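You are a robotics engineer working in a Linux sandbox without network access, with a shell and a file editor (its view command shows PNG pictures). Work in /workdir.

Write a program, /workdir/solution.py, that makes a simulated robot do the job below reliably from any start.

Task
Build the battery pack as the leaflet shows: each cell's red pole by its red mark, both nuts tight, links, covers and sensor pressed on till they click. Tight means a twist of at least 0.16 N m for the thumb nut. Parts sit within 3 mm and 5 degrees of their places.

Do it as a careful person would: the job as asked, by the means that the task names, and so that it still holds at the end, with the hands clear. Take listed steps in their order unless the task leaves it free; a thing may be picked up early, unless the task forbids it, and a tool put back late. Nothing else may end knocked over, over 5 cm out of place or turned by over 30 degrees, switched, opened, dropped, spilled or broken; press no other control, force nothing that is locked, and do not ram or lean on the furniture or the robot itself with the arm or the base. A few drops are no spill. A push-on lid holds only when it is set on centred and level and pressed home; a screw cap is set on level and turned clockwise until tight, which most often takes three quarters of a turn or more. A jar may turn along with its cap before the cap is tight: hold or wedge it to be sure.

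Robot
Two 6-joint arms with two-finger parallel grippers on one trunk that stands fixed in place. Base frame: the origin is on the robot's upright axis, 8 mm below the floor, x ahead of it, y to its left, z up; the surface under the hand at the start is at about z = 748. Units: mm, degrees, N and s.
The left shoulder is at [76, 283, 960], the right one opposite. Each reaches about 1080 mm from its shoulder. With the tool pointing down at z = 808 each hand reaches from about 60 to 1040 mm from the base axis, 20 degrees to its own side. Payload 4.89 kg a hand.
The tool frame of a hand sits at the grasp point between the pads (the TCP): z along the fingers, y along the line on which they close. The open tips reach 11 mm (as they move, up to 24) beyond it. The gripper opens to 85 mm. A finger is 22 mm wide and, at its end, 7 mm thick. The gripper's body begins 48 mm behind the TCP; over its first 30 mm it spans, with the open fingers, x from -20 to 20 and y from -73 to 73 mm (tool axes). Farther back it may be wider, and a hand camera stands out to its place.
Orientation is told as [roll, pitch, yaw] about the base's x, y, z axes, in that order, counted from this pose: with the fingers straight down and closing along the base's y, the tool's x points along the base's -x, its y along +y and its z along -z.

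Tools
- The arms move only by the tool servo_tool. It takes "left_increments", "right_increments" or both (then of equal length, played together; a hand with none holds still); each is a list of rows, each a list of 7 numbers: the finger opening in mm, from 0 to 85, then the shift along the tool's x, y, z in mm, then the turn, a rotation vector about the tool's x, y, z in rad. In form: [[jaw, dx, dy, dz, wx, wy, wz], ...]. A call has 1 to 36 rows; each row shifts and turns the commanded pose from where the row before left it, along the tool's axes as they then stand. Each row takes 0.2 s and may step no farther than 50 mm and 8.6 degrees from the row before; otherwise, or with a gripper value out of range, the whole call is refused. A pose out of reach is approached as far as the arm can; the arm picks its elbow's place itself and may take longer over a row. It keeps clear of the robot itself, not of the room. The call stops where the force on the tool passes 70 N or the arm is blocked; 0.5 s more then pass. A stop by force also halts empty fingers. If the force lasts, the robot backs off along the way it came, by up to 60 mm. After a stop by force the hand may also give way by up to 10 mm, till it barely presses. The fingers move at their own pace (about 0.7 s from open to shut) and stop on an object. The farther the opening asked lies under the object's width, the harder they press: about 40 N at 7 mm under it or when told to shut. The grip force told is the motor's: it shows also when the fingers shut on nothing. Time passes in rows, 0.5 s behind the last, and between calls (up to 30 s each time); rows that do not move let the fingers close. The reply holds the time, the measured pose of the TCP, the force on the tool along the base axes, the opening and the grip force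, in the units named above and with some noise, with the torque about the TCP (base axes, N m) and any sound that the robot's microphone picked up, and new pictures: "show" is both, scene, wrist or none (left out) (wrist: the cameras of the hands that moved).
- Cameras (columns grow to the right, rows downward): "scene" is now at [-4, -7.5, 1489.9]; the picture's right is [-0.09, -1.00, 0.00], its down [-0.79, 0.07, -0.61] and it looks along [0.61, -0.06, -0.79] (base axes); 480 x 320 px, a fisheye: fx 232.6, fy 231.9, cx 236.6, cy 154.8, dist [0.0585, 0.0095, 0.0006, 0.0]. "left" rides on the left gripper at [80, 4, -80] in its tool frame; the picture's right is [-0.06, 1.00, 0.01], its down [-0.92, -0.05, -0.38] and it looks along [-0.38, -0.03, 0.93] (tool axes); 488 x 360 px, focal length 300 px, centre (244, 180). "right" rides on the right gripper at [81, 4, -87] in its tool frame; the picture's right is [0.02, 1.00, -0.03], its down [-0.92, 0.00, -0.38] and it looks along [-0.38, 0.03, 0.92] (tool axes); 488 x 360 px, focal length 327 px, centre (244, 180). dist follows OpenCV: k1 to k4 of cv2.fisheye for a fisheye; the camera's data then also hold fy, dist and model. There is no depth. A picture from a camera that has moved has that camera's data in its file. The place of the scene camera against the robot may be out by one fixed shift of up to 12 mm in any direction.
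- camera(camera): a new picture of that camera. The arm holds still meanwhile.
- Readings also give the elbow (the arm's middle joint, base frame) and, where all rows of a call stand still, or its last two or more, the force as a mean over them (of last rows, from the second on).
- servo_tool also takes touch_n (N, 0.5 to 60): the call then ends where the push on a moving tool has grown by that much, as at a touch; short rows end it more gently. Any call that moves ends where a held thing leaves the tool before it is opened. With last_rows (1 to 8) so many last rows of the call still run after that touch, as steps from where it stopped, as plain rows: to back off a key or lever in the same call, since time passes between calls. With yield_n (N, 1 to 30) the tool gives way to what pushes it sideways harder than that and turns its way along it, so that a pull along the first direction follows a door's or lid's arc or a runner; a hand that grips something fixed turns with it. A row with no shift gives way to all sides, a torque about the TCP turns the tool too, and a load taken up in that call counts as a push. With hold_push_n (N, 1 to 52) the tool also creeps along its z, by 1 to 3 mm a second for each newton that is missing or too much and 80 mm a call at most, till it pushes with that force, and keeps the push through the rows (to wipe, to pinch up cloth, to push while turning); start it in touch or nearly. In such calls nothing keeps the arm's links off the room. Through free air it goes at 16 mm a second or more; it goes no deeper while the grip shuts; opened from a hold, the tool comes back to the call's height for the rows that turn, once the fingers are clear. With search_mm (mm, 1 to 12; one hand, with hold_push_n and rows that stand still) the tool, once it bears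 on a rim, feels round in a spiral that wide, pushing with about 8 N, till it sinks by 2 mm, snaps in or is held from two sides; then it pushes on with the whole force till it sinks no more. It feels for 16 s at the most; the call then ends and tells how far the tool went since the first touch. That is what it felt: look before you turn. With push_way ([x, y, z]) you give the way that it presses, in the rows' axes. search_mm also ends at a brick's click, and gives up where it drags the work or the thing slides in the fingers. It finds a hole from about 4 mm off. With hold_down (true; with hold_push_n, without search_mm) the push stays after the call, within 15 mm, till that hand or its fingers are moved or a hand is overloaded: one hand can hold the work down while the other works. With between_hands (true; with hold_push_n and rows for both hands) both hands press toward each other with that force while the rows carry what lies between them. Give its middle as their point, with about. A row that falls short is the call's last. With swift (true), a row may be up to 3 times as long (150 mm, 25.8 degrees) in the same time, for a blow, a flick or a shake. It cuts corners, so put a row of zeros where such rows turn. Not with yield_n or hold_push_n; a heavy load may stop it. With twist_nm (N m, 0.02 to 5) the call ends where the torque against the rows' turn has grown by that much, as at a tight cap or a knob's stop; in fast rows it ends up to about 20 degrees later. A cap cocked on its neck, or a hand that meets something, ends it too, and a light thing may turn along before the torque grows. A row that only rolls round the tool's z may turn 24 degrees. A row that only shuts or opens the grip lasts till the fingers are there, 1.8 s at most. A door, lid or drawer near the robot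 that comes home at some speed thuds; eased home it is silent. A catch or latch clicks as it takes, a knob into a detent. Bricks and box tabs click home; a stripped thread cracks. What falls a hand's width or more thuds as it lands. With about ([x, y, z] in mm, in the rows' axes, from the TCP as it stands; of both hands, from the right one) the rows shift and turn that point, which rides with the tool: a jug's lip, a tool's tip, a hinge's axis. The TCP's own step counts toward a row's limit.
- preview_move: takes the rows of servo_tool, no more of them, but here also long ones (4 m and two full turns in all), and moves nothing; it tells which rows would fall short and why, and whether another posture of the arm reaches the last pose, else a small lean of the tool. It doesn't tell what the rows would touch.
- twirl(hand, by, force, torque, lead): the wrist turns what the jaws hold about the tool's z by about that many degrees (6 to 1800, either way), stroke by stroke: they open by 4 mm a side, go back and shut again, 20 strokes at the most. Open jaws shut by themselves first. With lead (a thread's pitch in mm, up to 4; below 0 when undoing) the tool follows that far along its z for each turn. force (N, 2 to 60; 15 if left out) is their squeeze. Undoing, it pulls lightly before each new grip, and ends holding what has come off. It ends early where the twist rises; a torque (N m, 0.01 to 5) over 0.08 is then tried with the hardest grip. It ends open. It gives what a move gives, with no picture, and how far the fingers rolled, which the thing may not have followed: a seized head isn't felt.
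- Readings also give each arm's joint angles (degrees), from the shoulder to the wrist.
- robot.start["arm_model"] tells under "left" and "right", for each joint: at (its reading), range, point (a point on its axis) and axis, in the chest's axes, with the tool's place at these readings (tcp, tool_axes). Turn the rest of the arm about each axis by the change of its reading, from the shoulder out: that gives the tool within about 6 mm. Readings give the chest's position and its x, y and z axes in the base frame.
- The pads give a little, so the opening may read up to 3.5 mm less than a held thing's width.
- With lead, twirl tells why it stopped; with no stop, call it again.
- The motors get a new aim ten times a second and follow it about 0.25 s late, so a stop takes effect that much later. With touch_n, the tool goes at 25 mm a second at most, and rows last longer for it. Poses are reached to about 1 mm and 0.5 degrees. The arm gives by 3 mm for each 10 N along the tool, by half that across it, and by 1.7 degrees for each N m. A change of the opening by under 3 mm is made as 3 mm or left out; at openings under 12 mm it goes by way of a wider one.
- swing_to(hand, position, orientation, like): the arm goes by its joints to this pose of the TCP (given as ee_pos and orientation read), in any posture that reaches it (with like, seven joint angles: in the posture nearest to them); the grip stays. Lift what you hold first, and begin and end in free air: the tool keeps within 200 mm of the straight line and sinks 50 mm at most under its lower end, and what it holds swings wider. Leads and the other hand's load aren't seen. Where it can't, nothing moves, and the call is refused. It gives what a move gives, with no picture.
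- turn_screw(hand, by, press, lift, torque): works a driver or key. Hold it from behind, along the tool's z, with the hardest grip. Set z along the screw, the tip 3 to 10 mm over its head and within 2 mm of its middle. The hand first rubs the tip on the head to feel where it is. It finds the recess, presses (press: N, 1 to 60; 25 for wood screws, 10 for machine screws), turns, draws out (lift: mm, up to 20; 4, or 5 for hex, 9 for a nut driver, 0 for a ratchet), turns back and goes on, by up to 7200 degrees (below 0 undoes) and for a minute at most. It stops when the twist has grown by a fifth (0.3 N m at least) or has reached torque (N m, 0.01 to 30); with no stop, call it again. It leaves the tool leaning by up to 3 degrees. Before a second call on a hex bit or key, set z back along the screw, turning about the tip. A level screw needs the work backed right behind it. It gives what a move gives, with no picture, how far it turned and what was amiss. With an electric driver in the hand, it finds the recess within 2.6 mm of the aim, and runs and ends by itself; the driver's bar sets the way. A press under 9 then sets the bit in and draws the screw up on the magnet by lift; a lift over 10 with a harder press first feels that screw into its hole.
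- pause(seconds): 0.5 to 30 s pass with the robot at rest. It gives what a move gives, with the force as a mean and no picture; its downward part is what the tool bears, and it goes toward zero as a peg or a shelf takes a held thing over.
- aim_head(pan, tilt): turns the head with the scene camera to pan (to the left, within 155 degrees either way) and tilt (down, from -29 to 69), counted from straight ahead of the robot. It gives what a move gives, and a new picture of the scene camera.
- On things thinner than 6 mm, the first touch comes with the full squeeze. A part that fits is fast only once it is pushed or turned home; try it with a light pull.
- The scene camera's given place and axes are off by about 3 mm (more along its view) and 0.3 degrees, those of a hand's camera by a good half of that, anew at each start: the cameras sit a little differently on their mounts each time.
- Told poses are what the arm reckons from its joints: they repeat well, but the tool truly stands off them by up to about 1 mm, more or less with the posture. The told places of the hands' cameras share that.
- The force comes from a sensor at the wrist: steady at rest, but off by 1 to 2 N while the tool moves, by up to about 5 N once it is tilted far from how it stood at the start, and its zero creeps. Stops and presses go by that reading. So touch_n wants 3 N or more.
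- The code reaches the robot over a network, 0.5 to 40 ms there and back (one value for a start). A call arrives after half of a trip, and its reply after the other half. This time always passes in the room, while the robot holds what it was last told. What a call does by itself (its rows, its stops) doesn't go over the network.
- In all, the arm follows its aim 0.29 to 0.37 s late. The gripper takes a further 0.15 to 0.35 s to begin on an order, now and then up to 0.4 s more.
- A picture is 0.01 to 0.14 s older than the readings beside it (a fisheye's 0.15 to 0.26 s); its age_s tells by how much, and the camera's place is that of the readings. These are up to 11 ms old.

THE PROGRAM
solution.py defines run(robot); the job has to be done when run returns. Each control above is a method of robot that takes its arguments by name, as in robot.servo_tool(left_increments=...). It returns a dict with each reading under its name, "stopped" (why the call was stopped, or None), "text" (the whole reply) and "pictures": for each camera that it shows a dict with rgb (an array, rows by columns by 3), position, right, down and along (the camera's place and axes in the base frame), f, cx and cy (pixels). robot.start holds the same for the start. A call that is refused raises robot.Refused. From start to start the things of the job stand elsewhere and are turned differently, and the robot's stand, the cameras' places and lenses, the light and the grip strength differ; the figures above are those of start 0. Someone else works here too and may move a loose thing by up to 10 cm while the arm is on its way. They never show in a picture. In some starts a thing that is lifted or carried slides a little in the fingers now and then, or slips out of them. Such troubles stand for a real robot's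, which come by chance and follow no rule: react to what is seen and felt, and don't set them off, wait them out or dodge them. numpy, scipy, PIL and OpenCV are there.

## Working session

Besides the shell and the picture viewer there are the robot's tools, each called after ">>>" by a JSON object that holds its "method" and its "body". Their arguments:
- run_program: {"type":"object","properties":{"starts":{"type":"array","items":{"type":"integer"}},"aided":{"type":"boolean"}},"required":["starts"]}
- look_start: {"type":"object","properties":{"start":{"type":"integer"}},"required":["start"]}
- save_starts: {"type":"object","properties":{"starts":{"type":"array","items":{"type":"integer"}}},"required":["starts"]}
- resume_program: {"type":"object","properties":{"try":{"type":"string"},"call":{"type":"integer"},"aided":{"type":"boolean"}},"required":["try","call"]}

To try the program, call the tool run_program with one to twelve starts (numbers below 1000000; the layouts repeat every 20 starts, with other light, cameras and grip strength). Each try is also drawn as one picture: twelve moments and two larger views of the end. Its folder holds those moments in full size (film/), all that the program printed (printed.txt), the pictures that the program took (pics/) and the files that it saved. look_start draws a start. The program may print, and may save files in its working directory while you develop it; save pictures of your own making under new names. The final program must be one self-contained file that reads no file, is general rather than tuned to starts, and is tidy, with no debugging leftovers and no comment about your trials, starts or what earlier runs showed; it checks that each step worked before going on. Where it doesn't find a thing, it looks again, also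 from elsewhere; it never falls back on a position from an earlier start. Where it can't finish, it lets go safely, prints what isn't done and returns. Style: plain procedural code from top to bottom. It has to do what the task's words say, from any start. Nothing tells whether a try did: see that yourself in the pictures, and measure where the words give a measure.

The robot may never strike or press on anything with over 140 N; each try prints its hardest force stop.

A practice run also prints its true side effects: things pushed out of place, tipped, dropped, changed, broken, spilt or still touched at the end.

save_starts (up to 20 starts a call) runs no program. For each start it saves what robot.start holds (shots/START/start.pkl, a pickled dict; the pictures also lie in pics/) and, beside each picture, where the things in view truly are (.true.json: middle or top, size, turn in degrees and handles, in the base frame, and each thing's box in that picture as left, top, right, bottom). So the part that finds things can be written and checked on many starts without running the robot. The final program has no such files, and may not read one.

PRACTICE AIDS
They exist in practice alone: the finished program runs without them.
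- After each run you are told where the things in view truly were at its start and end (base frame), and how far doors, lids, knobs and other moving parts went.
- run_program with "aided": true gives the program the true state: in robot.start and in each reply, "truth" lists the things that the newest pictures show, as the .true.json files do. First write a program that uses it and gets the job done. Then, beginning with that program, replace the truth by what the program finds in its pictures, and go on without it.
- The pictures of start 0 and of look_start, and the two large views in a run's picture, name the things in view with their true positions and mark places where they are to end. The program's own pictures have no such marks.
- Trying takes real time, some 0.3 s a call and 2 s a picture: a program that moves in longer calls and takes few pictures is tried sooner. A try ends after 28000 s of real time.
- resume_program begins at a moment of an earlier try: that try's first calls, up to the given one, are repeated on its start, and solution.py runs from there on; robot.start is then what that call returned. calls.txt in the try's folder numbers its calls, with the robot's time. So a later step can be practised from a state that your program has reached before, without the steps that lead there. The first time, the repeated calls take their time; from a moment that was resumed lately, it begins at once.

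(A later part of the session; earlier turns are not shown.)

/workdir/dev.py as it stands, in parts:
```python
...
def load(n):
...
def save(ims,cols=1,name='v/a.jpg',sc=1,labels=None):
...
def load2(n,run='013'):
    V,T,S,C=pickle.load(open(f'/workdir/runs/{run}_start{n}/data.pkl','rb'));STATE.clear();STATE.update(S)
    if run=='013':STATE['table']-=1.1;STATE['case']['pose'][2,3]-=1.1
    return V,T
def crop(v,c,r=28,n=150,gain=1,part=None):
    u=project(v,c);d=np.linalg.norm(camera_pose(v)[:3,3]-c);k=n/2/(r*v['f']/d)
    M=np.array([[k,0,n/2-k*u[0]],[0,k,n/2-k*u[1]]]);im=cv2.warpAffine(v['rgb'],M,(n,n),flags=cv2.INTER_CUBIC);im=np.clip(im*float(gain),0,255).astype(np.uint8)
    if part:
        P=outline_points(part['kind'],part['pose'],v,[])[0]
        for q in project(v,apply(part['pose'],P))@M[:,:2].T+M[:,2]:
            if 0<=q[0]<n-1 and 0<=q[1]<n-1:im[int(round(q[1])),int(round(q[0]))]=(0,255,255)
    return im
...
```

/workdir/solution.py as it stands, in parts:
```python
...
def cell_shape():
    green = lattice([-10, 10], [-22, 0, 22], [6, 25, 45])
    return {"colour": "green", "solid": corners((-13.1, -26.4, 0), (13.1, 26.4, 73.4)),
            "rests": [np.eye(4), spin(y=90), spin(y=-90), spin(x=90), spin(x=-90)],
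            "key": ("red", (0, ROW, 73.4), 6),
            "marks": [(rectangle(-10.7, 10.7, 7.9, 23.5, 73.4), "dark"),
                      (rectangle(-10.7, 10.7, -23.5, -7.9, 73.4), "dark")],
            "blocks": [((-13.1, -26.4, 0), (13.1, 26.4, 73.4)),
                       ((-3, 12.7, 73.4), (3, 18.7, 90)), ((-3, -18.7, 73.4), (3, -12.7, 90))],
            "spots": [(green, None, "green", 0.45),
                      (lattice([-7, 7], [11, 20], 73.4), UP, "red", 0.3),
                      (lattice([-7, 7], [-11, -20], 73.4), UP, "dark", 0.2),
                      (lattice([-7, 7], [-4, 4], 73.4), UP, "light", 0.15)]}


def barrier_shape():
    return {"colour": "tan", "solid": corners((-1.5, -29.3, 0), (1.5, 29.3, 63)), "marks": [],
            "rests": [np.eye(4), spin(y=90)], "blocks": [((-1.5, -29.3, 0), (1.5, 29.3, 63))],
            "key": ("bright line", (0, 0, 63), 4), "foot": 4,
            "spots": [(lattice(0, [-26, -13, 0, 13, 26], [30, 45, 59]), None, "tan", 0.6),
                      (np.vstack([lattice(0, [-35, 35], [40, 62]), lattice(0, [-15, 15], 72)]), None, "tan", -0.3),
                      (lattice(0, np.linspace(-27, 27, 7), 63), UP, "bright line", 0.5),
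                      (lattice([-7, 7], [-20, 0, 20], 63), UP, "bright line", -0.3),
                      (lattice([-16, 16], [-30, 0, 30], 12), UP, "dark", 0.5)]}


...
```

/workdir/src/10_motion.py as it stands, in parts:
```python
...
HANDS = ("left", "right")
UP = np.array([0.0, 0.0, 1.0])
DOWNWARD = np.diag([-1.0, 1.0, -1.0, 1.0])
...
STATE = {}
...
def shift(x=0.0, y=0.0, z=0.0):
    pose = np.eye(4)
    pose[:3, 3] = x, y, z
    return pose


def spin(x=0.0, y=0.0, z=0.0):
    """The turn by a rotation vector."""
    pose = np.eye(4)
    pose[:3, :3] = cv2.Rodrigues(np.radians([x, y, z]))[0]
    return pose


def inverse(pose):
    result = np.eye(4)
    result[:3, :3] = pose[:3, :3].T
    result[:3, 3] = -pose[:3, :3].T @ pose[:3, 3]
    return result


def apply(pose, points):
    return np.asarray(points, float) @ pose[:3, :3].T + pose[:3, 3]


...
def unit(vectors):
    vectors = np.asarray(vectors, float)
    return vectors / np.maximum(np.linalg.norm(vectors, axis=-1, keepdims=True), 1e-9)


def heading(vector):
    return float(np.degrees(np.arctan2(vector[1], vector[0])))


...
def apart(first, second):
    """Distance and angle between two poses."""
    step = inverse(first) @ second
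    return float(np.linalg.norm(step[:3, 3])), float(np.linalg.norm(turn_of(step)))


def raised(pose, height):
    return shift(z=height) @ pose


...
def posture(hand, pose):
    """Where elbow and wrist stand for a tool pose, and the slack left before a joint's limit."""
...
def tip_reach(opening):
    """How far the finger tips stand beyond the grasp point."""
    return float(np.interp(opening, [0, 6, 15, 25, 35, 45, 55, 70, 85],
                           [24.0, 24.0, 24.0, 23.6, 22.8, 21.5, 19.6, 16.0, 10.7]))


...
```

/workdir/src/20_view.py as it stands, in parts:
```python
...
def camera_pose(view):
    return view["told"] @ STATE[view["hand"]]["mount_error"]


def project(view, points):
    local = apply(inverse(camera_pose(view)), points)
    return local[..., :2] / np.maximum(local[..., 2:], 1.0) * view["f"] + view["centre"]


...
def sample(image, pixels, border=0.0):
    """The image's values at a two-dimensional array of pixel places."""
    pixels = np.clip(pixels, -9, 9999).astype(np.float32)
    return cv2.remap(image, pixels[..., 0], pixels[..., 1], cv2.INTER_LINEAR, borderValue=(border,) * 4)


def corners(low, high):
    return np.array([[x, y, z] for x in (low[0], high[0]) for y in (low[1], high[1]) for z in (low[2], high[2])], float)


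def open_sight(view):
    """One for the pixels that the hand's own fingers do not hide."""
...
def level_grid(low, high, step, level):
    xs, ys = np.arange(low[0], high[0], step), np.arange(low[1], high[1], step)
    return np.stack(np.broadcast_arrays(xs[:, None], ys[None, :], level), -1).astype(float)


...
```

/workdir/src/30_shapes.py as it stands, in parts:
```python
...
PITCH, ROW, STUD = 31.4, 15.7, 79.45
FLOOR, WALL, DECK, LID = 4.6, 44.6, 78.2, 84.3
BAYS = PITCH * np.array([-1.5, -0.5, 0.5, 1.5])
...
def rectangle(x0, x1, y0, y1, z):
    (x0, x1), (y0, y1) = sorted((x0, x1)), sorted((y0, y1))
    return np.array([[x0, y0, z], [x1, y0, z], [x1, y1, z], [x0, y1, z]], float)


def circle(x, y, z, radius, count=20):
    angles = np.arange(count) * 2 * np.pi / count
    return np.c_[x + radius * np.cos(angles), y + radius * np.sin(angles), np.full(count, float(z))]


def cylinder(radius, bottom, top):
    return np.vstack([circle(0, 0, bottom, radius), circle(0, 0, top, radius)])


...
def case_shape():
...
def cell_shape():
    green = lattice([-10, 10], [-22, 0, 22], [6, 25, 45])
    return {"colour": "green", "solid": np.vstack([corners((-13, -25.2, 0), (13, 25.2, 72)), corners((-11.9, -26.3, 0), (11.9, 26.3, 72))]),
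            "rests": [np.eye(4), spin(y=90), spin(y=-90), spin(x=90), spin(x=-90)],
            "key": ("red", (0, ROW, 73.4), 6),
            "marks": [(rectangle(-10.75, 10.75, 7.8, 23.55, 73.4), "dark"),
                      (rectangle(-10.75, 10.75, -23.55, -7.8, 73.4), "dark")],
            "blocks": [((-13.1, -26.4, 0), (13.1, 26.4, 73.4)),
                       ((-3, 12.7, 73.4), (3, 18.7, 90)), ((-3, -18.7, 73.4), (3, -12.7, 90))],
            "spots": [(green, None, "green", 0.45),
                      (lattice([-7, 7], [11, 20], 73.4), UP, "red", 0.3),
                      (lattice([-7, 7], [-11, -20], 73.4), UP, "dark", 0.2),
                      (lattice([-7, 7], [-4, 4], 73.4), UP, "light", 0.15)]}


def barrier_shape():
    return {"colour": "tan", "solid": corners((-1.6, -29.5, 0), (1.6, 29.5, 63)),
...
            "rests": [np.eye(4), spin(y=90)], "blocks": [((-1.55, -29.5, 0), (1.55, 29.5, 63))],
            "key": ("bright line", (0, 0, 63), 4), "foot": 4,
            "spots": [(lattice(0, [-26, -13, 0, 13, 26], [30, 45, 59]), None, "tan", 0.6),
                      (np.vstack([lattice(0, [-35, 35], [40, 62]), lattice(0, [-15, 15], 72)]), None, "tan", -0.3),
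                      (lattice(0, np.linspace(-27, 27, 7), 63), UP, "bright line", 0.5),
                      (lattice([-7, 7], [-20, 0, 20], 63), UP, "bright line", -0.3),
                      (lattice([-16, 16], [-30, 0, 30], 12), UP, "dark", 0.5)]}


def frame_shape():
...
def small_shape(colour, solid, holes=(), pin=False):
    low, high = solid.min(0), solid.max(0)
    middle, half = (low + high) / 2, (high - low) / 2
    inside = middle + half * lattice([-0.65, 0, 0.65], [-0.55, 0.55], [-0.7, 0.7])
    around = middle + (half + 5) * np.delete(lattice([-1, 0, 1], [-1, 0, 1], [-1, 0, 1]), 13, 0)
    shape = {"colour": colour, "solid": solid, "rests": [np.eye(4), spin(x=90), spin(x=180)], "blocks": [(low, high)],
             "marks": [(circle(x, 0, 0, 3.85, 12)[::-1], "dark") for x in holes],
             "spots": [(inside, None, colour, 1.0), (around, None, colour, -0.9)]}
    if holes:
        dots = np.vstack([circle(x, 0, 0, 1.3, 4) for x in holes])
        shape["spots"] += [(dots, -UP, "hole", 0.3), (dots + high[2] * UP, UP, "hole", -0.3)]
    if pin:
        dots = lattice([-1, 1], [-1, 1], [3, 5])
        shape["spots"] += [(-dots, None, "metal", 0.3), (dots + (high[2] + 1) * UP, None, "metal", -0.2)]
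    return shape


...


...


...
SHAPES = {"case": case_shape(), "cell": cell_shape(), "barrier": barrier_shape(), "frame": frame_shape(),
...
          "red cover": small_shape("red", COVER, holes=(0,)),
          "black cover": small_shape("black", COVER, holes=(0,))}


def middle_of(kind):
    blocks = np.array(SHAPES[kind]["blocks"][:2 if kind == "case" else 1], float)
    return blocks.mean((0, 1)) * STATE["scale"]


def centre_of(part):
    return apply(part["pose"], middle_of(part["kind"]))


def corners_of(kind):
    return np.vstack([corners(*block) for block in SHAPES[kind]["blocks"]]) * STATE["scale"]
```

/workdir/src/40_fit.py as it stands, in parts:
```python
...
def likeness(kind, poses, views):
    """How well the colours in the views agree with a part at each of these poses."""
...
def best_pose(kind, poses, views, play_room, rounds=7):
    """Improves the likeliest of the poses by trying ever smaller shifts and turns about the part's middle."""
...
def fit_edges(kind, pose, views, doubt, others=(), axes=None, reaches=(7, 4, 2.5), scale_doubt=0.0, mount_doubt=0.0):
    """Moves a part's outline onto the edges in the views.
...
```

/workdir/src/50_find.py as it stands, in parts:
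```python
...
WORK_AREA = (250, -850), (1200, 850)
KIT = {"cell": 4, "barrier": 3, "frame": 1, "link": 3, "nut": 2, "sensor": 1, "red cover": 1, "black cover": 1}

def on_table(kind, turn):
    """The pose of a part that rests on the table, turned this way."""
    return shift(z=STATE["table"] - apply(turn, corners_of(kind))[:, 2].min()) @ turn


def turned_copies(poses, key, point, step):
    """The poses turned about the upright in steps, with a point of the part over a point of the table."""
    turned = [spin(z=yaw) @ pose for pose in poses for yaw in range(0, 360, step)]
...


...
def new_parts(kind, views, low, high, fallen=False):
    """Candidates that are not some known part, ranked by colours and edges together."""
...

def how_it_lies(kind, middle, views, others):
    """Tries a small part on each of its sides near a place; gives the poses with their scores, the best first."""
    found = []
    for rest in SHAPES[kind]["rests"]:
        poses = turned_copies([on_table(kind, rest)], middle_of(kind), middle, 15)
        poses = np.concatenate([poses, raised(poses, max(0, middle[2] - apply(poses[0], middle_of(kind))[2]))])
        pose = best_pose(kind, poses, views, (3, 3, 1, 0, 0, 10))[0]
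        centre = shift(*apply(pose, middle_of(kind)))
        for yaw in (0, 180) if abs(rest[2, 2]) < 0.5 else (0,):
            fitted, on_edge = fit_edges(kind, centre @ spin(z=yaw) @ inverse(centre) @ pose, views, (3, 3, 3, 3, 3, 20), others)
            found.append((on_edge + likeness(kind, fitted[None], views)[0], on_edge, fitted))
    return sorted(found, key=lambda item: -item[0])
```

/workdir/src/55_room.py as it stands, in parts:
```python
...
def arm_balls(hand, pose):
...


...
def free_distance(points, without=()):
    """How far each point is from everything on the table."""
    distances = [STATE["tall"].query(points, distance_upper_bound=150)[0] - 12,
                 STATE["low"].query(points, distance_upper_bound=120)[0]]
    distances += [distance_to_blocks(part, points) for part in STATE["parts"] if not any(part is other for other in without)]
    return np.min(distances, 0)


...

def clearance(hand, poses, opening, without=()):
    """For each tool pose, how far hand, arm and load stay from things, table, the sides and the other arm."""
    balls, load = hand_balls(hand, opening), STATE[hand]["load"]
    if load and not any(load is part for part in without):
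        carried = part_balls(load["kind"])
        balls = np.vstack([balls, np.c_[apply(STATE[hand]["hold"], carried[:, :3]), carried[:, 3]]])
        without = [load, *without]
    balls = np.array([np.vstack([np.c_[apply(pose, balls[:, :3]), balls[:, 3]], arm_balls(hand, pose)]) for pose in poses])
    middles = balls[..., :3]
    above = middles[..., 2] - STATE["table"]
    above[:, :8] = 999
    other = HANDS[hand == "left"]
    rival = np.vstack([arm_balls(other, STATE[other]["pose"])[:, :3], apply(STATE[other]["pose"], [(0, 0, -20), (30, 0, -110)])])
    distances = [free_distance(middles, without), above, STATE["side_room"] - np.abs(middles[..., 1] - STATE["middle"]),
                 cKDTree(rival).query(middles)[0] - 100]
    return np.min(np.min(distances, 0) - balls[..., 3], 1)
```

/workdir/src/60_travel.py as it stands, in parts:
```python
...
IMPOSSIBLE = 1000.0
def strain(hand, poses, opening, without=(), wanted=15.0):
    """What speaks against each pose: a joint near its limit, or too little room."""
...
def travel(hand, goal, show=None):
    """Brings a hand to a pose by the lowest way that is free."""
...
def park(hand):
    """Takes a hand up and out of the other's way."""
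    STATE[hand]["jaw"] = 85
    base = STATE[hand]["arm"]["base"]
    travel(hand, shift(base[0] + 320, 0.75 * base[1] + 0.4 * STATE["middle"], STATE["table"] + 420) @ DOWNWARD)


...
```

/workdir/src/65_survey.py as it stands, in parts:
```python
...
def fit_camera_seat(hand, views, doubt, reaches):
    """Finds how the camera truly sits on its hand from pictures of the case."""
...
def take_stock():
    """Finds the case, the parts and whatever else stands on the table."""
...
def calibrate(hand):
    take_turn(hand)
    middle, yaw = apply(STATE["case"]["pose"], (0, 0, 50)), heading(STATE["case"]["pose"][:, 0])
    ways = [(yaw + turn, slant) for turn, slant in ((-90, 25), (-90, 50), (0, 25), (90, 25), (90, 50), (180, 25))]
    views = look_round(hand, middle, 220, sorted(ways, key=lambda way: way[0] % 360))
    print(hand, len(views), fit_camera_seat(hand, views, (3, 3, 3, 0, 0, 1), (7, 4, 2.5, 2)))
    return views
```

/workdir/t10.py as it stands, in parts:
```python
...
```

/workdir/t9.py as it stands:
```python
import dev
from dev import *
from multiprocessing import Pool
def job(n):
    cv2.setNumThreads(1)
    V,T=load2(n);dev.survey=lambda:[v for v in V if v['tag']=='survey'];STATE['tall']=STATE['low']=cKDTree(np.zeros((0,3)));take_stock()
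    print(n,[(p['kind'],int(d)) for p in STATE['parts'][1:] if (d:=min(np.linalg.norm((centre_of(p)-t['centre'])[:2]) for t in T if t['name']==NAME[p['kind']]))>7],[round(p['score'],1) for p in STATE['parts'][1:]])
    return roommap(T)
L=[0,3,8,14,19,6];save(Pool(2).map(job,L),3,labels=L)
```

```bash
cd /workdir && python - <<'EOF'
s=open('src/30_shapes.py').read()
s=s.replace('4.1, 43.9, 77.5, 83.6','4.6, 44.6, 78.2, 84.3')
s=s.replace('"solid": corners((-13.1, -26.4, 0), (13.1, 26.4, 73.4)),','"solid": np.vstack([corners((-13, -25.2, 0), (13, 25.2, 72)), corners((-11.9, -26.3, 0), (11.9, 26.3, 72))]),')
s=s.replace('10.7, 10.7, 7.9, 23.5','10.75, 10.75, 7.8, 23.55').replace('10.7, 10.7, -23.5, -7.9','10.75, 10.75, -23.55, -7.8')
s=s.replace('"solid": corners((-1.5, -29.3, 0), (1.5, 29.3, 63)), "marks": [],','"solid": corners((-1.6, -29.5, 0), (1.6, 29.5, 63)),\n            "marks": [(rectangle(-1.6, 1.6, -29.5, 29.5, 63), "light")],').replace('((-1.5, -29.3, 0), (1.5, 29.3, 63))','((-1.55, -29.5, 0), (1.55, 29.5, 63))')
a=s.index('COVER = ');b=s.index('def middle_of')
s=s[:a]+'''def nut_shape():
    shape = small_shape("blue", np.vstack([cylinder(11.8, 4, 14.6), circle(0, 0, 0, 6)]))
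    return dict(shape, marks=[(circle(0, 0, 14.6, 3.1, 12), "dark")])


def holder_shape():
    shape = small_shape("black", corners((-11.2, -11.2, 0), (11.2, 11.2, 12.2)))
    return dict(shape, marks=[(circle(0, 0, 12.2, 2.6, 12), "dark")], rests=[np.eye(4)])


COVER = np.vstack([cylinder(7.75, 0, 16.7), circle(0, 0, 19.7, 5.8)])
LINK = np.vstack([rectangle(-22.5, 22.5, -6.2, 6.2, 0), rectangle(-22.4, 22.4, -6.85, 6.85, 16), rectangle(-21.6, 21.6, -6, 6, 16.7)])
SENSOR = np.vstack([cylinder(5.7, 0, 22.3), circle(0, 0, 23.3, 5.1)])
SHAPES = {"case": case_shape(), "cell": cell_shape(), "barrier": barrier_shape(), "frame": frame_shape(),
          "nut": nut_shape(), "holder": holder_shape(),
          "link": small_shape("orange", LINK, holes=(-ROW, ROW)),
          "sensor": small_shape("yellow", SENSOR, pin=True),
          "red cover": small_shape("red", COVER, holes=(0,)),
          "black cover": small_shape("black", COVER, holes=(0,))}


'''+s[b:]
s=s.replace('circle(x, 0, 0, 3.6, 12)','circle(x, 0, 0, 3.85, 12)')
open('src/30_shapes.py','w').write(s)
EOF
sed -i "s/STATE\['table'\]-=.4;STATE\['case'\]\['pose'\]\[2,3\]-=.4/STATE['table']-=1.1;STATE['case']['pose'][2,3]-=1.1/" dev.py
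cat > t12.py <<'EOF'
from dev import *
ims=[]
for n in [0,3,8,14,19,6]:
    V,T=load2(n);S=[v for v in V if v['tag']=='survey'];STATE['parts']=[p for p in STATE['parts'] if 'cover' not in p['kind']]
    C=new_parts('holder',S,*WORK_AREA);print(n,[(round(c['score'],2),apply(inverse(STATE['case']['pose']),centre_of(c)).round(1)) for c in C])
    p=C[0];vs=sorted([v for v in V if sample(open_sight(v),project(v,centre_of(p)[None,None]))>.9 and np.abs(project(v,centre_of(p))-v['centre']).max()<150],key=lambda v:np.linalg.norm(camera_pose(v)[:3,3]-centre_of(p)))[:4]
    p['pose'],e=fit_edges('holder',p['pose'],vs,(2,2,.3,0,0,5));print('  e',e)
    if n in(0,3,19,6):ims+=[crop(v,centre_of(p),36,240,1.6,p) for v in vs]
save(ims,8)
EOF
export OMP_NUM_THREADS=1 OPENBLAS_NUM_THREADS=1; time python t12.py
```

```text
Traceback (most recent call last):
  File "/workdir/t12.py", line 5, in <module>
    C=new_parts('holder',S,*WORK_AREA);print(n,[(round(c['score'],2),apply(inverse(STATE['case']['pose']),centre_of(c)).round(1)) for c in C])
  File "/workdir/src/50_find.py", line 71, in new_parts
    found = [part for part in candidates(kind, views, low, high, fallen) if not mere_print(part)][:KIT[kind] + 3]
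                                                                                                   ~~~^^^^^^
KeyError: 'holder'

real	0m1.623s
user	0m1.411s
sys	0m0.207s
```

View /workdir/v/a.jpg

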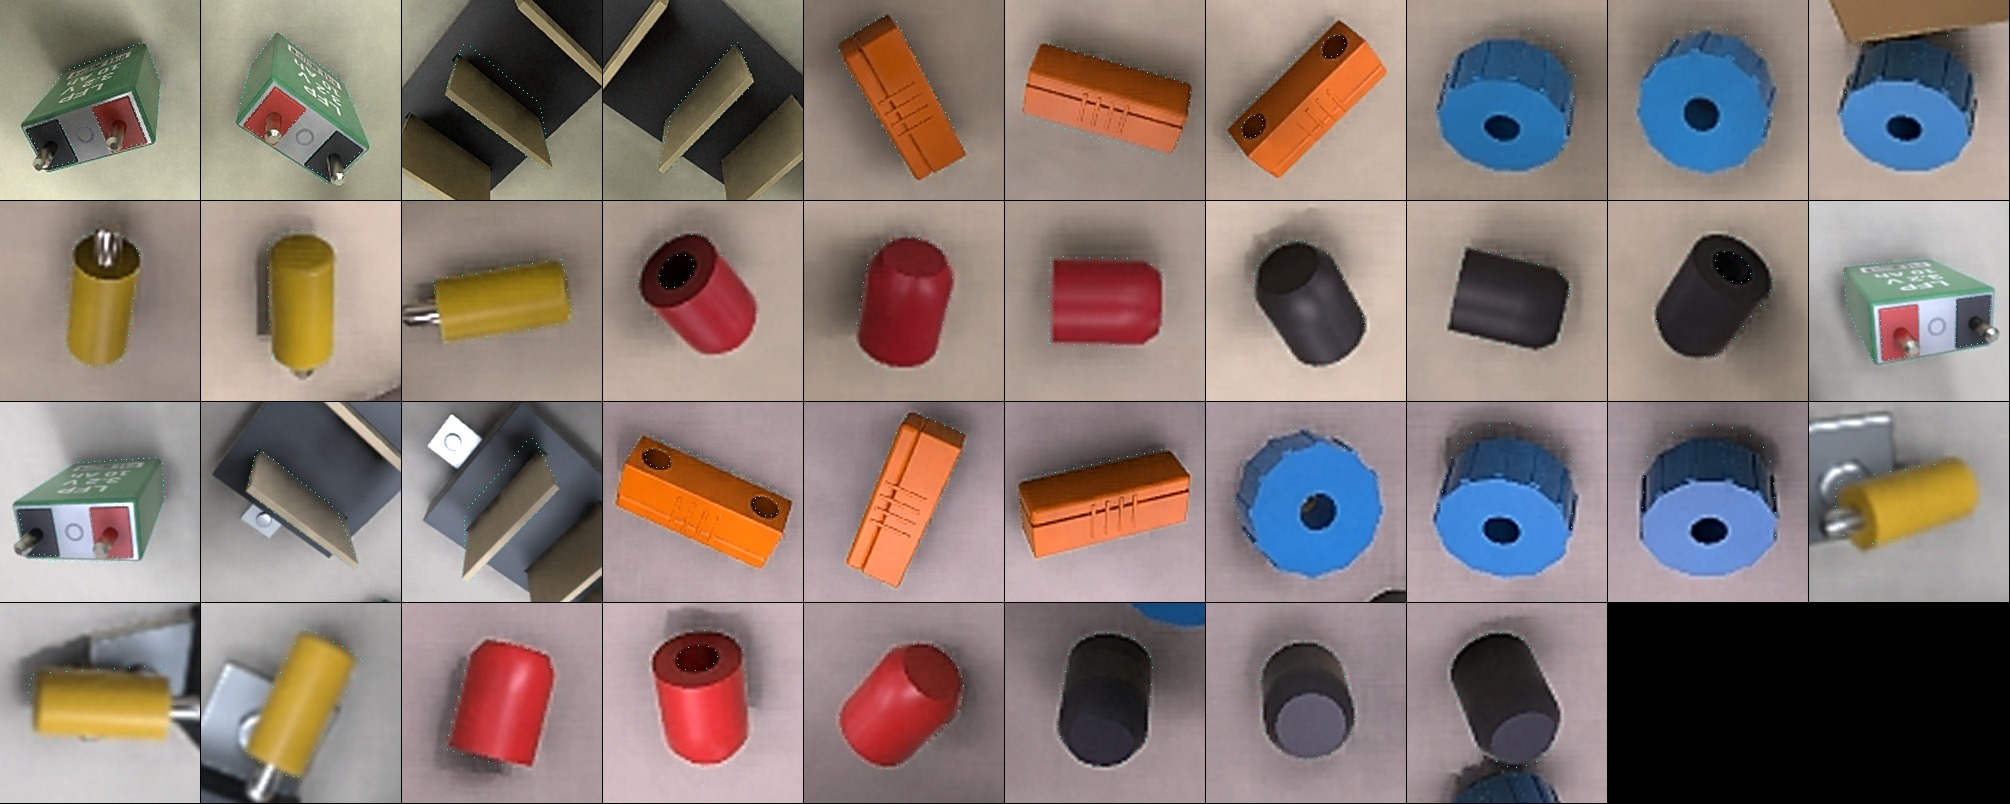

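```bash
cd /workdir && sed -i 's/"sensor": 1, "red cover"/"sensor": 1, "holder": 1, "red cover"/' src/50_find.py && export OMP_NUM_THREADS=1 OPENBLAS_NUM_THREADS=1; python t12.py
```

```text
0 [(1.14, array([328.9, -16.5,   7.5])), (1.12, array([214.3, -16.4,   4.4])), (0.99, array([275. , -16.8,   6.7])), (0.83, array([353.6,  95.9,   8.3]))]
  e 0.3746682492036364
3 [(1.1, array([295.6, -15.4,   5. ])), (1.08, array([328.4, -15.7,   8.2])), (1.02, array([299.4, 160. ,   6.6])), (1.0, array([ 51. , 134.7,   7.2]))]
  e 0.2353452503167911
8 [(0.99, array([ 50.8, 135.4,   6.6])), (0.95, array([329.1, -13.2,   6.3])), (0.79, array([-374. ,    0.4,   12. ])), (0.78, array([143.9,  91.8,   6.9]))]
  e 0.3085451120029107
14 [(1.1, array([ 50.3, 136. ,   8.3])), (1.09, array([271.1, -13.9,   6.2])), (0.94, array([341.5,  89.9,   8. ])), (0.92, array([-224.9,   76.9,   10.9]))]
  e 0.2045530746052104
19 [(1.14, array([149.1, 289.2,   8.3])), (1.04, array([130. , 260.3,   6.9])), (1.03, array([-131. ,  144.1,    4.7])), (0.9, array([-91.4, 191.8,   6.5]))]
  e 0.326864219420643
6 [(1.08, array([-226.6,  136.6,    9.2])), (1.07, array([245.4, -16.8,   6.8])), (1.0, array([295.4, -17.1,   6.4])), (0.86, array([226.7, 166.5,   8.8]))]
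  e 0.1333349717689072
```

```bash
cd /workdir && cat > t13.py <<'EOF'
from dev import *
import geo
ims=[]
for n in [0,3,8,6]:
    V,T=load2(n);p={'kind':'holder','pose':STATE['case']['pose']@shift(50.8,135.5)}
    vs=sorted([v for v in V if sample(open_sight(v),project(v,centre_of(p)[None,None]))>.9 and np.abs(project(v,centre_of(p))-v['centre']).max()<150],key=lambda v:np.linalg.norm(camera_pose(v)[:3,3]-centre_of(p)))[:8]
    p['pose'],e=fit_edges('holder',p['pose'],vs,(2,2,.01,0,0,1));print(n,STATE['scale'],'e',e,(inverse(STATE['case']['pose'])@p['pose'])[:3,3])
    ims+=[crop(v,centre_of(p),33,300,1.6,p) for v in vs[:3]]
    from scipy.optimize import minimize
    def cost(x):
        SHAPES['holder'].update(solid=corners((-x[0],-x[1],0),(x[0],x[1],x[2])),marks=[(circle(0,0,x[2],x[3],12),'dark')]);return -fit_edges('holder',p['pose'],vs,(2,2,.01,0,0,1),reaches=(3,2.5))[1]
    x=np.array([11.2,11.2,12.2,2.6]);r=minimize(cost,x,method='Nelder-Mead',options=dict(initial_simplex=np.vstack([x,x-.7*np.eye(4)]),maxfev=70));print(r.x,r.fun);cost(x)
save(ims,6)
EOF
export OMP_NUM_THREADS=1 OPENBLAS_NUM_THREADS=1; python t13.py
```

```text
0 0.9978062807167103 e 0.21457065303970135 [ 50.13 134.44   0.  ]
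[13.24 10.3  11.32  2.85] -0.4013931399823727
3 0.974735714079948 e 0.3035281320010648 [ 50.44 135.5   -0.  ]
[10.49 13.79 11.36  2.83] -0.5514353133466305
8 1.0034092811992839 e 0.2689836388818881 [ 50.15 134.54  -0.  ]
[13.79 10.01 11.52  2.86] -0.3819841778066601
6 0.9466024918574771 e 0.25945197853031404 [ 52.36 136.49  -0.  ]
[10.88 10.21 11.54  5.28] -0.31308961912738403
```

View /workdir/v/a.jpg

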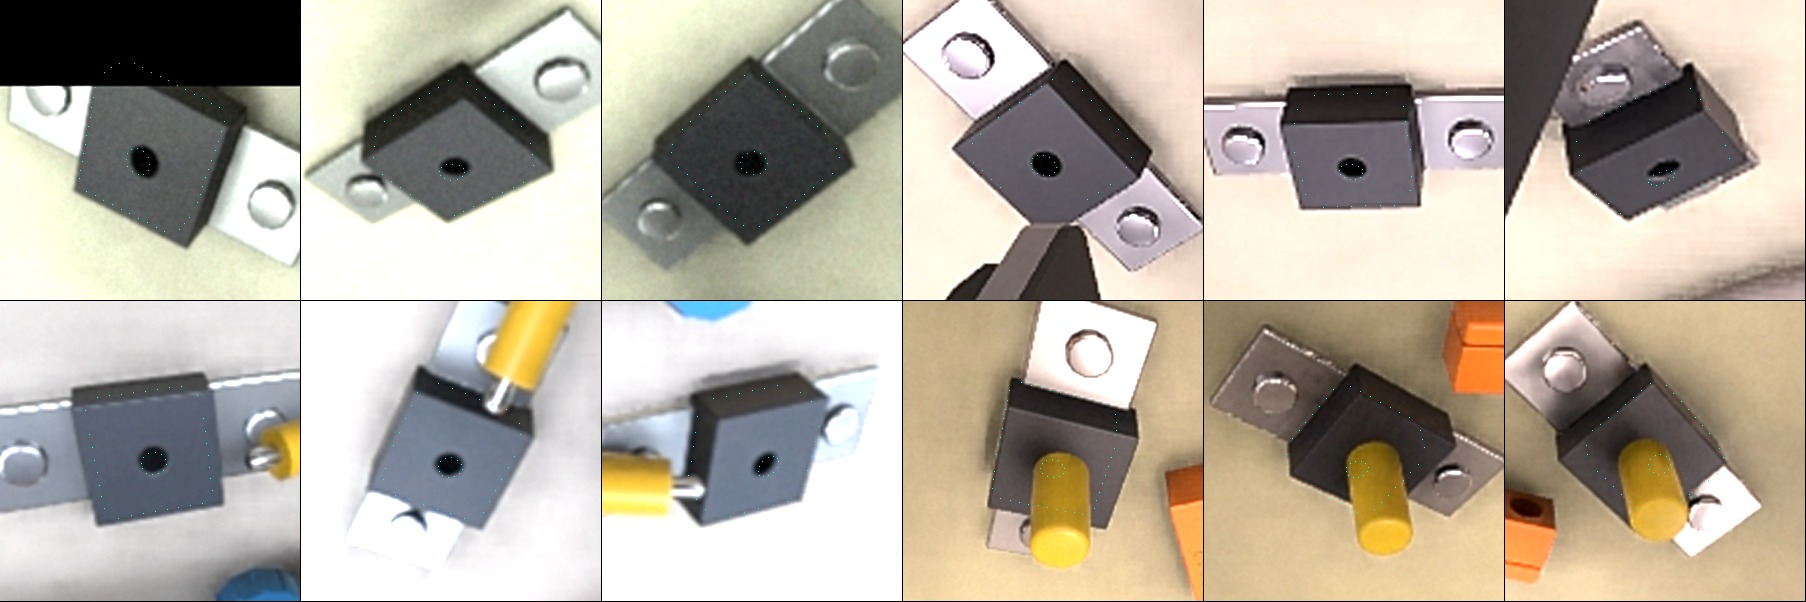

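```bash
cd /workdir && python - <<'EOF'
s=open('src/30_shapes.py').read()
a=s.index('def holder_shape');b=s.index('COVER = ')
s=s[:a]+'''def holder_shape():
    shape = small_shape("black", corners((-13.8, -13.8, 0), (13.8, 13.8, 11.4)))
    shape["spots"] += [(circle(0, 0, 6, 12.5), None, "black", 0.5), (circle(0, 0, 6, 40, 40), None, "dark", -2.0)]
    return dict(shape, marks=[(circle(0, 0, 11.4, 2.85), "dark")], rests=[np.eye(4)])


'''+s[b:]
open('src/30_shapes.py','w').write(s)
EOF
export OMP_NUM_THREADS=1 OPENBLAS_NUM_THREADS=1; python t12.py
```

```text
0 [(1.79, array([ 51.6, 134.2,   6.3])), (1.26, array([328.9, -16. ,   8.2])), (1.12, array([214.2, -15.1,   5.5])), (0.82, array([268. , -14.7,   5.4]))]
  e 0.6934881666110057
3 [(1.9, array([ 50.3, 134.1,   4. ])), (1.3, array([328.9, -15.7,   8.1])), (1.27, array([213.1, -16.4,   6.4])), (0.94, array([270.8, -15.4,   3.1]))]
  e 0.8299946528522821
8 [(1.78, array([ 50.7, 134.5,   7.3])), (1.16, array([328.2, -13.3,   8.7])), (0.85, array([268.8, -16.8,  10.2])), (0.79, array([143.1,  87.4,   8.6]))]
  e 0.7559545958248244
14 [(2.0, array([ 51.4, 135.8,   7.1])), (1.25, array([328.5, -13. ,   8.2])), (1.05, array([250.5, -14.6,   5.8])), (0.93, array([340.2,  97.6,   9.3]))]
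  e 0.6840625909151836
19 [(1.81, array([-130.1,  144. ,    5.6])), (1.37, array([149.8, 288.9,   8.4])), (1.16, array([ 85.4, 192.7,   5.1])), (1.01, array([-90.7, 189.3,   7.4]))]
  e 0.6413191534199691
6 [(1.27, array([328.8, -17.8,   9.2])), (1.08, array([221. , 169.4,   6.3])), (1.07, array([212. , -17.9,   6. ])), (0.88, array([270.7, -16.1,   6.6]))]
  e 0.25978888846035153
```

```bash
cd /workdir && python - <<'EOF'
s=open('src/50_find.py').read()
s=s.replace('"nut": 2, "sensor": 1, "holder": 1, "red cover"','"nut": 2, "holder": 1, "sensor": 1,\n       "red cover"')
a=s.index('def how_it_lies')
s=s[:a]+'''def how_it_lies(kind, middle, views, others):
    """Tries a small part on each of its sides near a place.

    Gives the best pose, the share of its outline that lies on edges, and its lead over the best other way up.
    """
    found = []
    for rest, likelier in zip(SHAPES[kind]["rests"], (0.05, 0.0, -0.15)):
        poses = turned_copies([on_table(kind, rest)], middle_of(kind), middle, 15)
        poses = np.concatenate([poses, raised(poses, max(0, middle[2] - apply(poses[0], middle_of(kind))[2]))])
        pose = best_pose(kind, poses, views, (3, 3, 1, 0, 0, 10))[0]
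        centre = shift(*apply(pose, middle_of(kind)))
        for yaw in range(0, 360, 360 if abs(rest[2, 2]) > 0.5 else 180 if kind == "link" else 45):
            turned = centre @ spin(z=yaw) @ inverse(centre) @ pose
            fitted, on_edge = fit_edges(kind, turned, views, (3, 3, 3, 3, 3, 20), others)
            found.append((on_edge + likeness(kind, fitted[None], views)[0] + likelier, on_edge, fitted))
    score, on_edge, pose = max(found, key=lambda item: item[0])
    return pose, on_edge, score - max(item[0] for item in found if item[2][:3, 2] @ pose[:3, 2] < 0.7)


def all_but(*parts):
    return [known for known in STATE["parts"] if not any(known is part for part in parts)]


'''
open('src/50_find.py','w').write(s)
s=open('src/55_room.py').read()
s=s.replace('''for part in STATE["parts"] if not any(part is other for other in without)]''','''for part in all_but(*without)]''')
s=s.replace('''    rival = np.vstack([arm_balls(other, STATE[other]["pose"])[:, :3], apply(STATE[other]["pose"], [(0, 0, -20), (30, 0, -110)])])''','''    rival = np.vstack([arm_balls(other, parked(other))[:, :3], apply(parked(other), [(0, 0, -20), (30, 0, -110)])])''')
s=s.replace('def clearance','''def parked(hand):
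    """Where a hand waits while the other one works."""
    base = STATE[hand]["arm"]["base"]
    return shift(base[0] + 320, 0.75 * base[1] + 0.4 * STATE["middle"], STATE["table"] + 420) @ DOWNWARD


def clearance''')
open('src/55_room.py','w').write(s)
s=open('src/60_travel.py').read()
s=s.replace('''    base = STATE[hand]["arm"]["base"]
    travel(hand, shift(base[0] + 320, 0.75 * base[1] + 0.4 * STATE["middle"], STATE["table"] + 420) @ DOWNWARD)''','''    travel(hand, parked(hand))''')
open('src/60_travel.py','w').write(s)
s=open('src/65_survey.py').read()
s=s.replace('''    print(hand, len(views), fit_camera_seat(hand, views, (3, 3, 3, 0, 0, 1), (7, 4, 2.5, 2)))
    return views
''','''    fit_camera_seat(hand, views, (3, 3, 3, 0, 0, 1), (7, 4, 2.5, 2))
''')
open('src/65_survey.py','w').write(s)
EOF
cat > src/70_plan.py <<'EOF'
# ---------------------------------------------------------------- choosing how to grip

ROUND = ("nut", "sensor", "red cover", "black cover")
GRIP_FLOOR = {"barrier": 44, "cell": 49, "frame": 0.9, "nut": 4, "link": 4, "sensor": 17.5, "red cover": 6, "black cover": 6}


def stands_upright(part):
    return part["pose"][2, 2] > 0.8


def resting_frame(part):
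    """A frame under the part's middle with z along its most upright way, and the part's size along the frame's axes."""
    kind, axes = part["kind"], part["pose"][:3, :3]
    size = np.ptp(np.array(SHAPES[kind]["blocks"][0], float), axis=0) * STATE["scale"]
    if kind in ROUND and abs(axes[2, 2]) < 0.8:
        across = unit(np.cross(axes[:, 2], UP))
        axes = np.c_[across, np.cross(axes[:, 2], across), axes[:, 2]]
    up = int(np.argmax(np.abs(axes[2])))
    along = 0 if up == 2 else 2
    x, z = axes[:, along], axes[:, up] * np.sign(axes[2, up])
    frame = shift(*(centre_of(part) - z * size[up] / 2))
    frame[:3, :3] = np.c_[x, np.cross(z, x), z]
    return frame, size[[along, 3 - up - along, up]]


def grips_at(frame, lean, width, along, floor):
    """The two tool poses that lean toward the frame's x, with the pads' lowest corner at a given place."""
    pose = frame @ shift(along, 0, floor) @ spin(y=lean) @ shift(-11, 0, tip_reach(width))
    return [{"pose": pose @ spin(z=flip) @ DOWNWARD, "width": width, "lean": lean} for flip in (0, 180)]


def plain_grips(part, leans, any_way=False):
    """Grips from above that close the way the part is fitted, or any way that the jaws span."""
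    frame, size = resting_frame(part)
    floor = GRIP_FLOOR[part["kind"]] * STATE["scale"] if stands_upright(part) else max(1.0, size[2] - 22)
    if part["kind"] in ROUND and abs(part["pose"][2, 2]) > 0.8:
        yaws = range(0, 360, 15)
    else:
        yaws = (0, 90, 180, 270) if any_way else (90, 270) if part["kind"] == "barrier" else (0, 180)
    grips = []
    for yaw in yaws:
        for lean in leans if yaw < 180 else leans[1:]:
            slope, high, width = np.tan(np.radians(lean + 0.01)), (size[2] - floor) / 2, size[int(yaw % 180 == 0)]
            along = (min(high / slope, 22 * np.hypot(1, slope) - high * slope) - high * slope) / 2
            grips += grips_at(frame @ spin(z=yaw), lean, width, along, floor) * int(width < 70)
    return grips


def righting_grips(part):
    """Slanted grips on a lying part that leave the fingers clear of the table after a quarter turn."""
    frame, size = resting_frame(part)
    if part["pose"][2, 2] < -0.8:
        turns = [(yaw, size[[1, 0, 2]]) for yaw in (range(0, 360, 30) if part["kind"] in ROUND else (90, 270))]
    else:
        turns = [(0, size)]
    grips = []
    for yaw, (length, width, height) in turns:
        for lean in (34, 39, 45, 51, 56):
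            along = max(22 * np.cos(np.radians(lean)) + 1.2 - length / 2, length / 2 - 14)
            for grip in grips_at(frame @ spin(z=yaw), lean, width, along, max(1.0, height / 2 - 12)):
                grips.append(dict(grip, frame=frame @ spin(z=yaw) @ spin(y=90)))
    return grips


def rated(part, grips):
    """The grips for each hand with what speaks against them, the best first."""
    options = []
    for hand in HANDS:
        beyond = (STATE["middle"] - centre_of(part)[1]) * np.sign(STATE[hand]["arm"]["base"][1])
        bother = 6 * (hand != STATE["working"]) + 0.06 * max(0, beyond)
        for width in {grip["width"] for grip in grips}:
            same = [grip for grip in grips if grip["width"] == width]
            poses = np.array([grip["pose"] for grip in same])
            gaps = (16, 8)
            costs = np.array([strain(hand, poses, width + gap, [part], 7) + (16 - gap) for gap in gaps])
            above = strain(hand, poses @ shift(z=-45), width + gaps[0], [part], 10)
            options += [dict(grip, hand=hand, opening=width + gaps[cost.argmin()], cost=cost.min() + more + bother)
                        for grip, cost, more in zip(same, costs.T, above)]
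    return sorted(options, key=lambda grip: grip["cost"])


def with_goal(part, grip, goals, extra=0.0):
    """The grip with the best of these poses to bring the part to."""
    poses = np.array(goals) @ inverse(part["pose"]) @ grip["pose"]
    costs = strain(grip["hand"], poses, grip["width"] + 5, [part], 3) + extra
    costs += strain(grip["hand"], raised(poses, 60), grip["width"], [part], 10)
    costs += [0.02 * abs(posture(grip["hand"], pose)["roll"]) for pose in poses]
    return dict(grip, goal=goals[costs.argmin()], cost=grip["cost"] + costs.min())


def plan_fitting(part, seat):
    """The best grip with which a standing part can go straight into its seat."""
    kind, plans = part["kind"], []
    for grip in rated(part, plain_grips(part, (0,)))[:12]:
        turns = (0, 180) if kind in ("barrier", "link") else (0,)
        if kind in ROUND:
            squared = -heading((inverse(part["pose"]) @ grip["pose"])[:, 0])
            turns = squared + np.arange(0, 360, 30 if kind == "nut" else 180)
        plans.append(with_goal(part, grip, [seat @ spin(z=turn) for turn in turns]))
    return min(plans, key=lambda plan: plan["cost"])


def free_spots(part, count):
    """Open places on the table, well within reach and near the part and the case, with what speaks against each."""
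    points = level_grid((400, STATE["middle"] - 480), (820, STATE["middle"] + 480), 20, STATE["table"] + 15).reshape(-1, 3)
    points = points[[cv2.pointPolygonTest(STATE["bench"], tuple(point[:2]), True) > -10 for point in points]]
    room = free_distance(points, [part]) - np.ptp(corners_of(part["kind"]), axis=0)[:2].max() / 2
    costs = 0.5 * np.maximum(0, 80 - room) + IMPOSSIBLE * (room < 20)
    costs += 0.02 * sum(np.linalg.norm(points - centre_of(thing), axis=1) for thing in (part, STATE["case"]))
    spots = []
    for index in np.argsort(costs):
        if len(spots) < count and all(np.linalg.norm(points[index] - spot) > 70 for spot, _ in spots):
            spots.append((points[index], costs[index]))
    return spots


def table_goals(part, frame, spots, step):
    """Poses of the part on these spots with the frame's z upright, and what speaks against each."""
    rest = on_table(part["kind"], inverse(frame) @ part["pose"])
    goals = [turned_copies([rest], middle_of(part["kind"]), spot, step) for spot, _ in spots]
    return np.concatenate(goals), np.repeat([cost for _, cost in spots], 360 // step)


def plan_righting(part):
    """The best way to stand a lying part up on the table, or the sensor in its holder."""
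    spots, plans = free_spots(part, 6), []
    holder = [known for known in STATE["parts"] if known["kind"] == "holder" and part["kind"] == "sensor"]
    for grip in rated(part, righting_grips(part))[:8]:
        if holder and part["pose"][2, 2] > -0.8:
            goals, costs = [holder[0]["pose"] @ shift(z=11.4 * STATE["scale"]) @ spin(z=yaw) for yaw in range(0, 360, 15)], 0
            grip["base"] = holder[0]
        else:
            goals, costs = table_goals(part, grip["frame"], spots, 30)
        poses = np.array(goals) @ inverse(part["pose"]) @ grip["pose"]
        costs = costs + strain(grip["hand"], poses, grip["width"] + 10, [part, *holder], 12)
        costs += strain(grip["hand"], poses @ shift(z=-50), grip["width"] + 10, [part], 12)
        costs += [0.03 * apart(pose, grip["pose"])[1] for pose in poses]
        plans.append(dict(grip, goal=goals[costs.argmin()], cost=grip["cost"] + costs.min()))
    return min(plans, key=lambda plan: plan["cost"])


def plan_shifting(part):
    """The best way to move a part, as it lies, to where it is easy to get at."""
    goals, costs = table_goals(part, resting_frame(part)[0], free_spots(part, 3), 45)
    real = part["pose"]
    for index, goal in enumerate(goals):
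        part["pose"] = goal
        costs[index] += rated(part, plain_grips(part, (0,)) if stands_upright(part) else righting_grips(part))[0]["cost"]
    part["pose"] = real
    grips = rated(part, plain_grips(part, (0, 10, 20, 30), any_way=True))
    grips = sorted((dict(grip, cost=grip["cost"] + grip["lean"]) for grip in grips), key=lambda grip: grip["cost"])
    return min((with_goal(part, grip, goals, costs) for grip in grips[:8]), key=lambda plan: plan["cost"])


EOF
cat > t14.py <<'EOF'
import dev
from dev import *
from multiprocessing import Pool
import os
def prep(n):
    V,T=load2(n);f=f'v/st{n}.pkl'
    if not os.path.exists(f):
        old=STATE['parts'];dev.survey=lambda:[v for v in V if v['tag']=='survey'];STATE['tall']=STATE['low']=cKDTree(np.zeros((0,3)));take_stock()
        for p in STATE['parts'][1:]:
            if 'key' in SHAPES[p['kind']] or p['kind']=='holder':continue
            vs=[v for v in V if v['tag']==p['kind'] and np.linalg.norm(centre_of(old[v['part']])-centre_of(p))<15]
            if vs:p['pose']=how_it_lies(p['kind'],centre_of(p),vs,[])[0]
        pickle.dump(STATE,open(f,'wb'))
    STATE.update(pickle.load(open(f,'rb')));STATE['bench']=cv2.convexHull(np.array([centre_of(p)[:2] for p in STATE['parts']],np.float32))
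SE={'barrier':(0,0,FLOOR),'cell':(BAYS[0],0,FLOOR),'frame':(0,0,DECK),'nut':(STUD,0,LID),'link':(0,-ROW,LID),'red cover':(BAYS[3],-ROW,LID),'black cover':(BAYS[0],-ROW,LID),'sensor':(0,ROW,LID)}
def job(n):
    cv2.setNumThreads(1);prep(n);o=[];t=time.time()
    for k in SE:
        for p in [p for p in STATE['parts'] if p['kind']==k]:
            seat=STATE['case']['pose']@shift(*np.array(SE[k])*STATE['scale'])
            a=plan_fitting(p,seat) if stands_upright(p) else plan_righting(p);s=f"{k[:3]} {a['hand'][0]}{a['lean']}:{a['cost']:.0f}"
            if a['cost']>100:b=plan_shifting(p);s+=f"(shift {b['hand'][0]}{b['lean']}:{b['cost']:.0f})"
            STATE['working']=a['hand'];o.append(s);STATE['parts']=all_but(p)
    print(n,round(time.time()-t),' | '.join(o))
Pool(2).map(job,[0,3,8,14,19,6])
EOF
export OMP_NUM_THREADS=1 OPENBLAS_NUM_THREADS=1; python t14.py
```

```text
3 5 bar l0:0 | bar l0:0 | bar l0:0 | cel l0:4 | cel l0:4 | cel l0:4 | cel l0:4 | fra r0:7 | nut r39:14 | nut r0:0 | lin r34:27 | lin r34:1202(shift r0:20) | lin r39:20 | red l51:2110(shift r10:19) | bla r34:2165(shift r10:30) | sen l34:28
8 7 bar r0:2097(shift r0:38) | bar r0:2091(shift r0:27) | bar r0:2091(shift r0:26) | cel l0:2537(shift r20:49) | cel r0:1057(shift r0:39) | cel l0:2295(shift r20:46) | cel l0:9 | fra l0:2077(shift l0:3132) | nut l0:0 | nut l51:15 | lin r51:2106(shift l20:52) | lin l39:59 | lin l39:49 | red l51:17 | bla l0:26 | sen l39:5
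19 7 bar l0:0 | bar l0:0 | bar l0:0 | cel l0:4 | cel l0:4 | cel l0:4 | cel l0:4 | fra r0:6 | nut r0:0 | nut r56:18 | lin r39:1237(shift r0:10) | lin r34:2102(shift r0:16) | lin l51:2232(shift r10:42) | red r45:65 | bla l34:1118(shift r0:6) | sen l34:5
0 12 bar l0:1 | bar l0:1 | bar l0:1 | cel l0:2 | cel l0:2 | cel l0:2 | cel l0:2 | fra r0:7 | nut r0:2055(shift r20:28) | nut l34:2334(shift l0:22) | lin l34:1925(shift l0:13) | lin r34:2164(shift r10:33) | lin r34:2295(shift r20:1121) | red l56:2395(shift r10:21) | bla l45:1078(shift r30:47) | sen r34:2112(shift l10:19)
14 4 bar l0:1 | bar l0:1 | bar l0:1 | cel l0:9 | cel l0:8 | cel l0:8 | cel l0:8 | fra r0:7 | nut r0:0 | nut r0:0 | lin r51:18 | lin r39:19 | lin r0:1 | red r34:2644(shift r0:12) | bla r39:19 | sen r51:4
6 5 bar l0:1089(shift l10:21) | bar l0:0 | bar l0:0 | cel l0:8 | cel l0:9 | cel l0:8 | cel l0:8 | fra r0:8 | nut r0:0 | nut r0:0 | lin r34:45 | lin l34:1561(shift r0:37) | lin r56:30 | red r34:1056(shift r0:8) | bla r34:2220(shift r0:10) | sen r0:1
```

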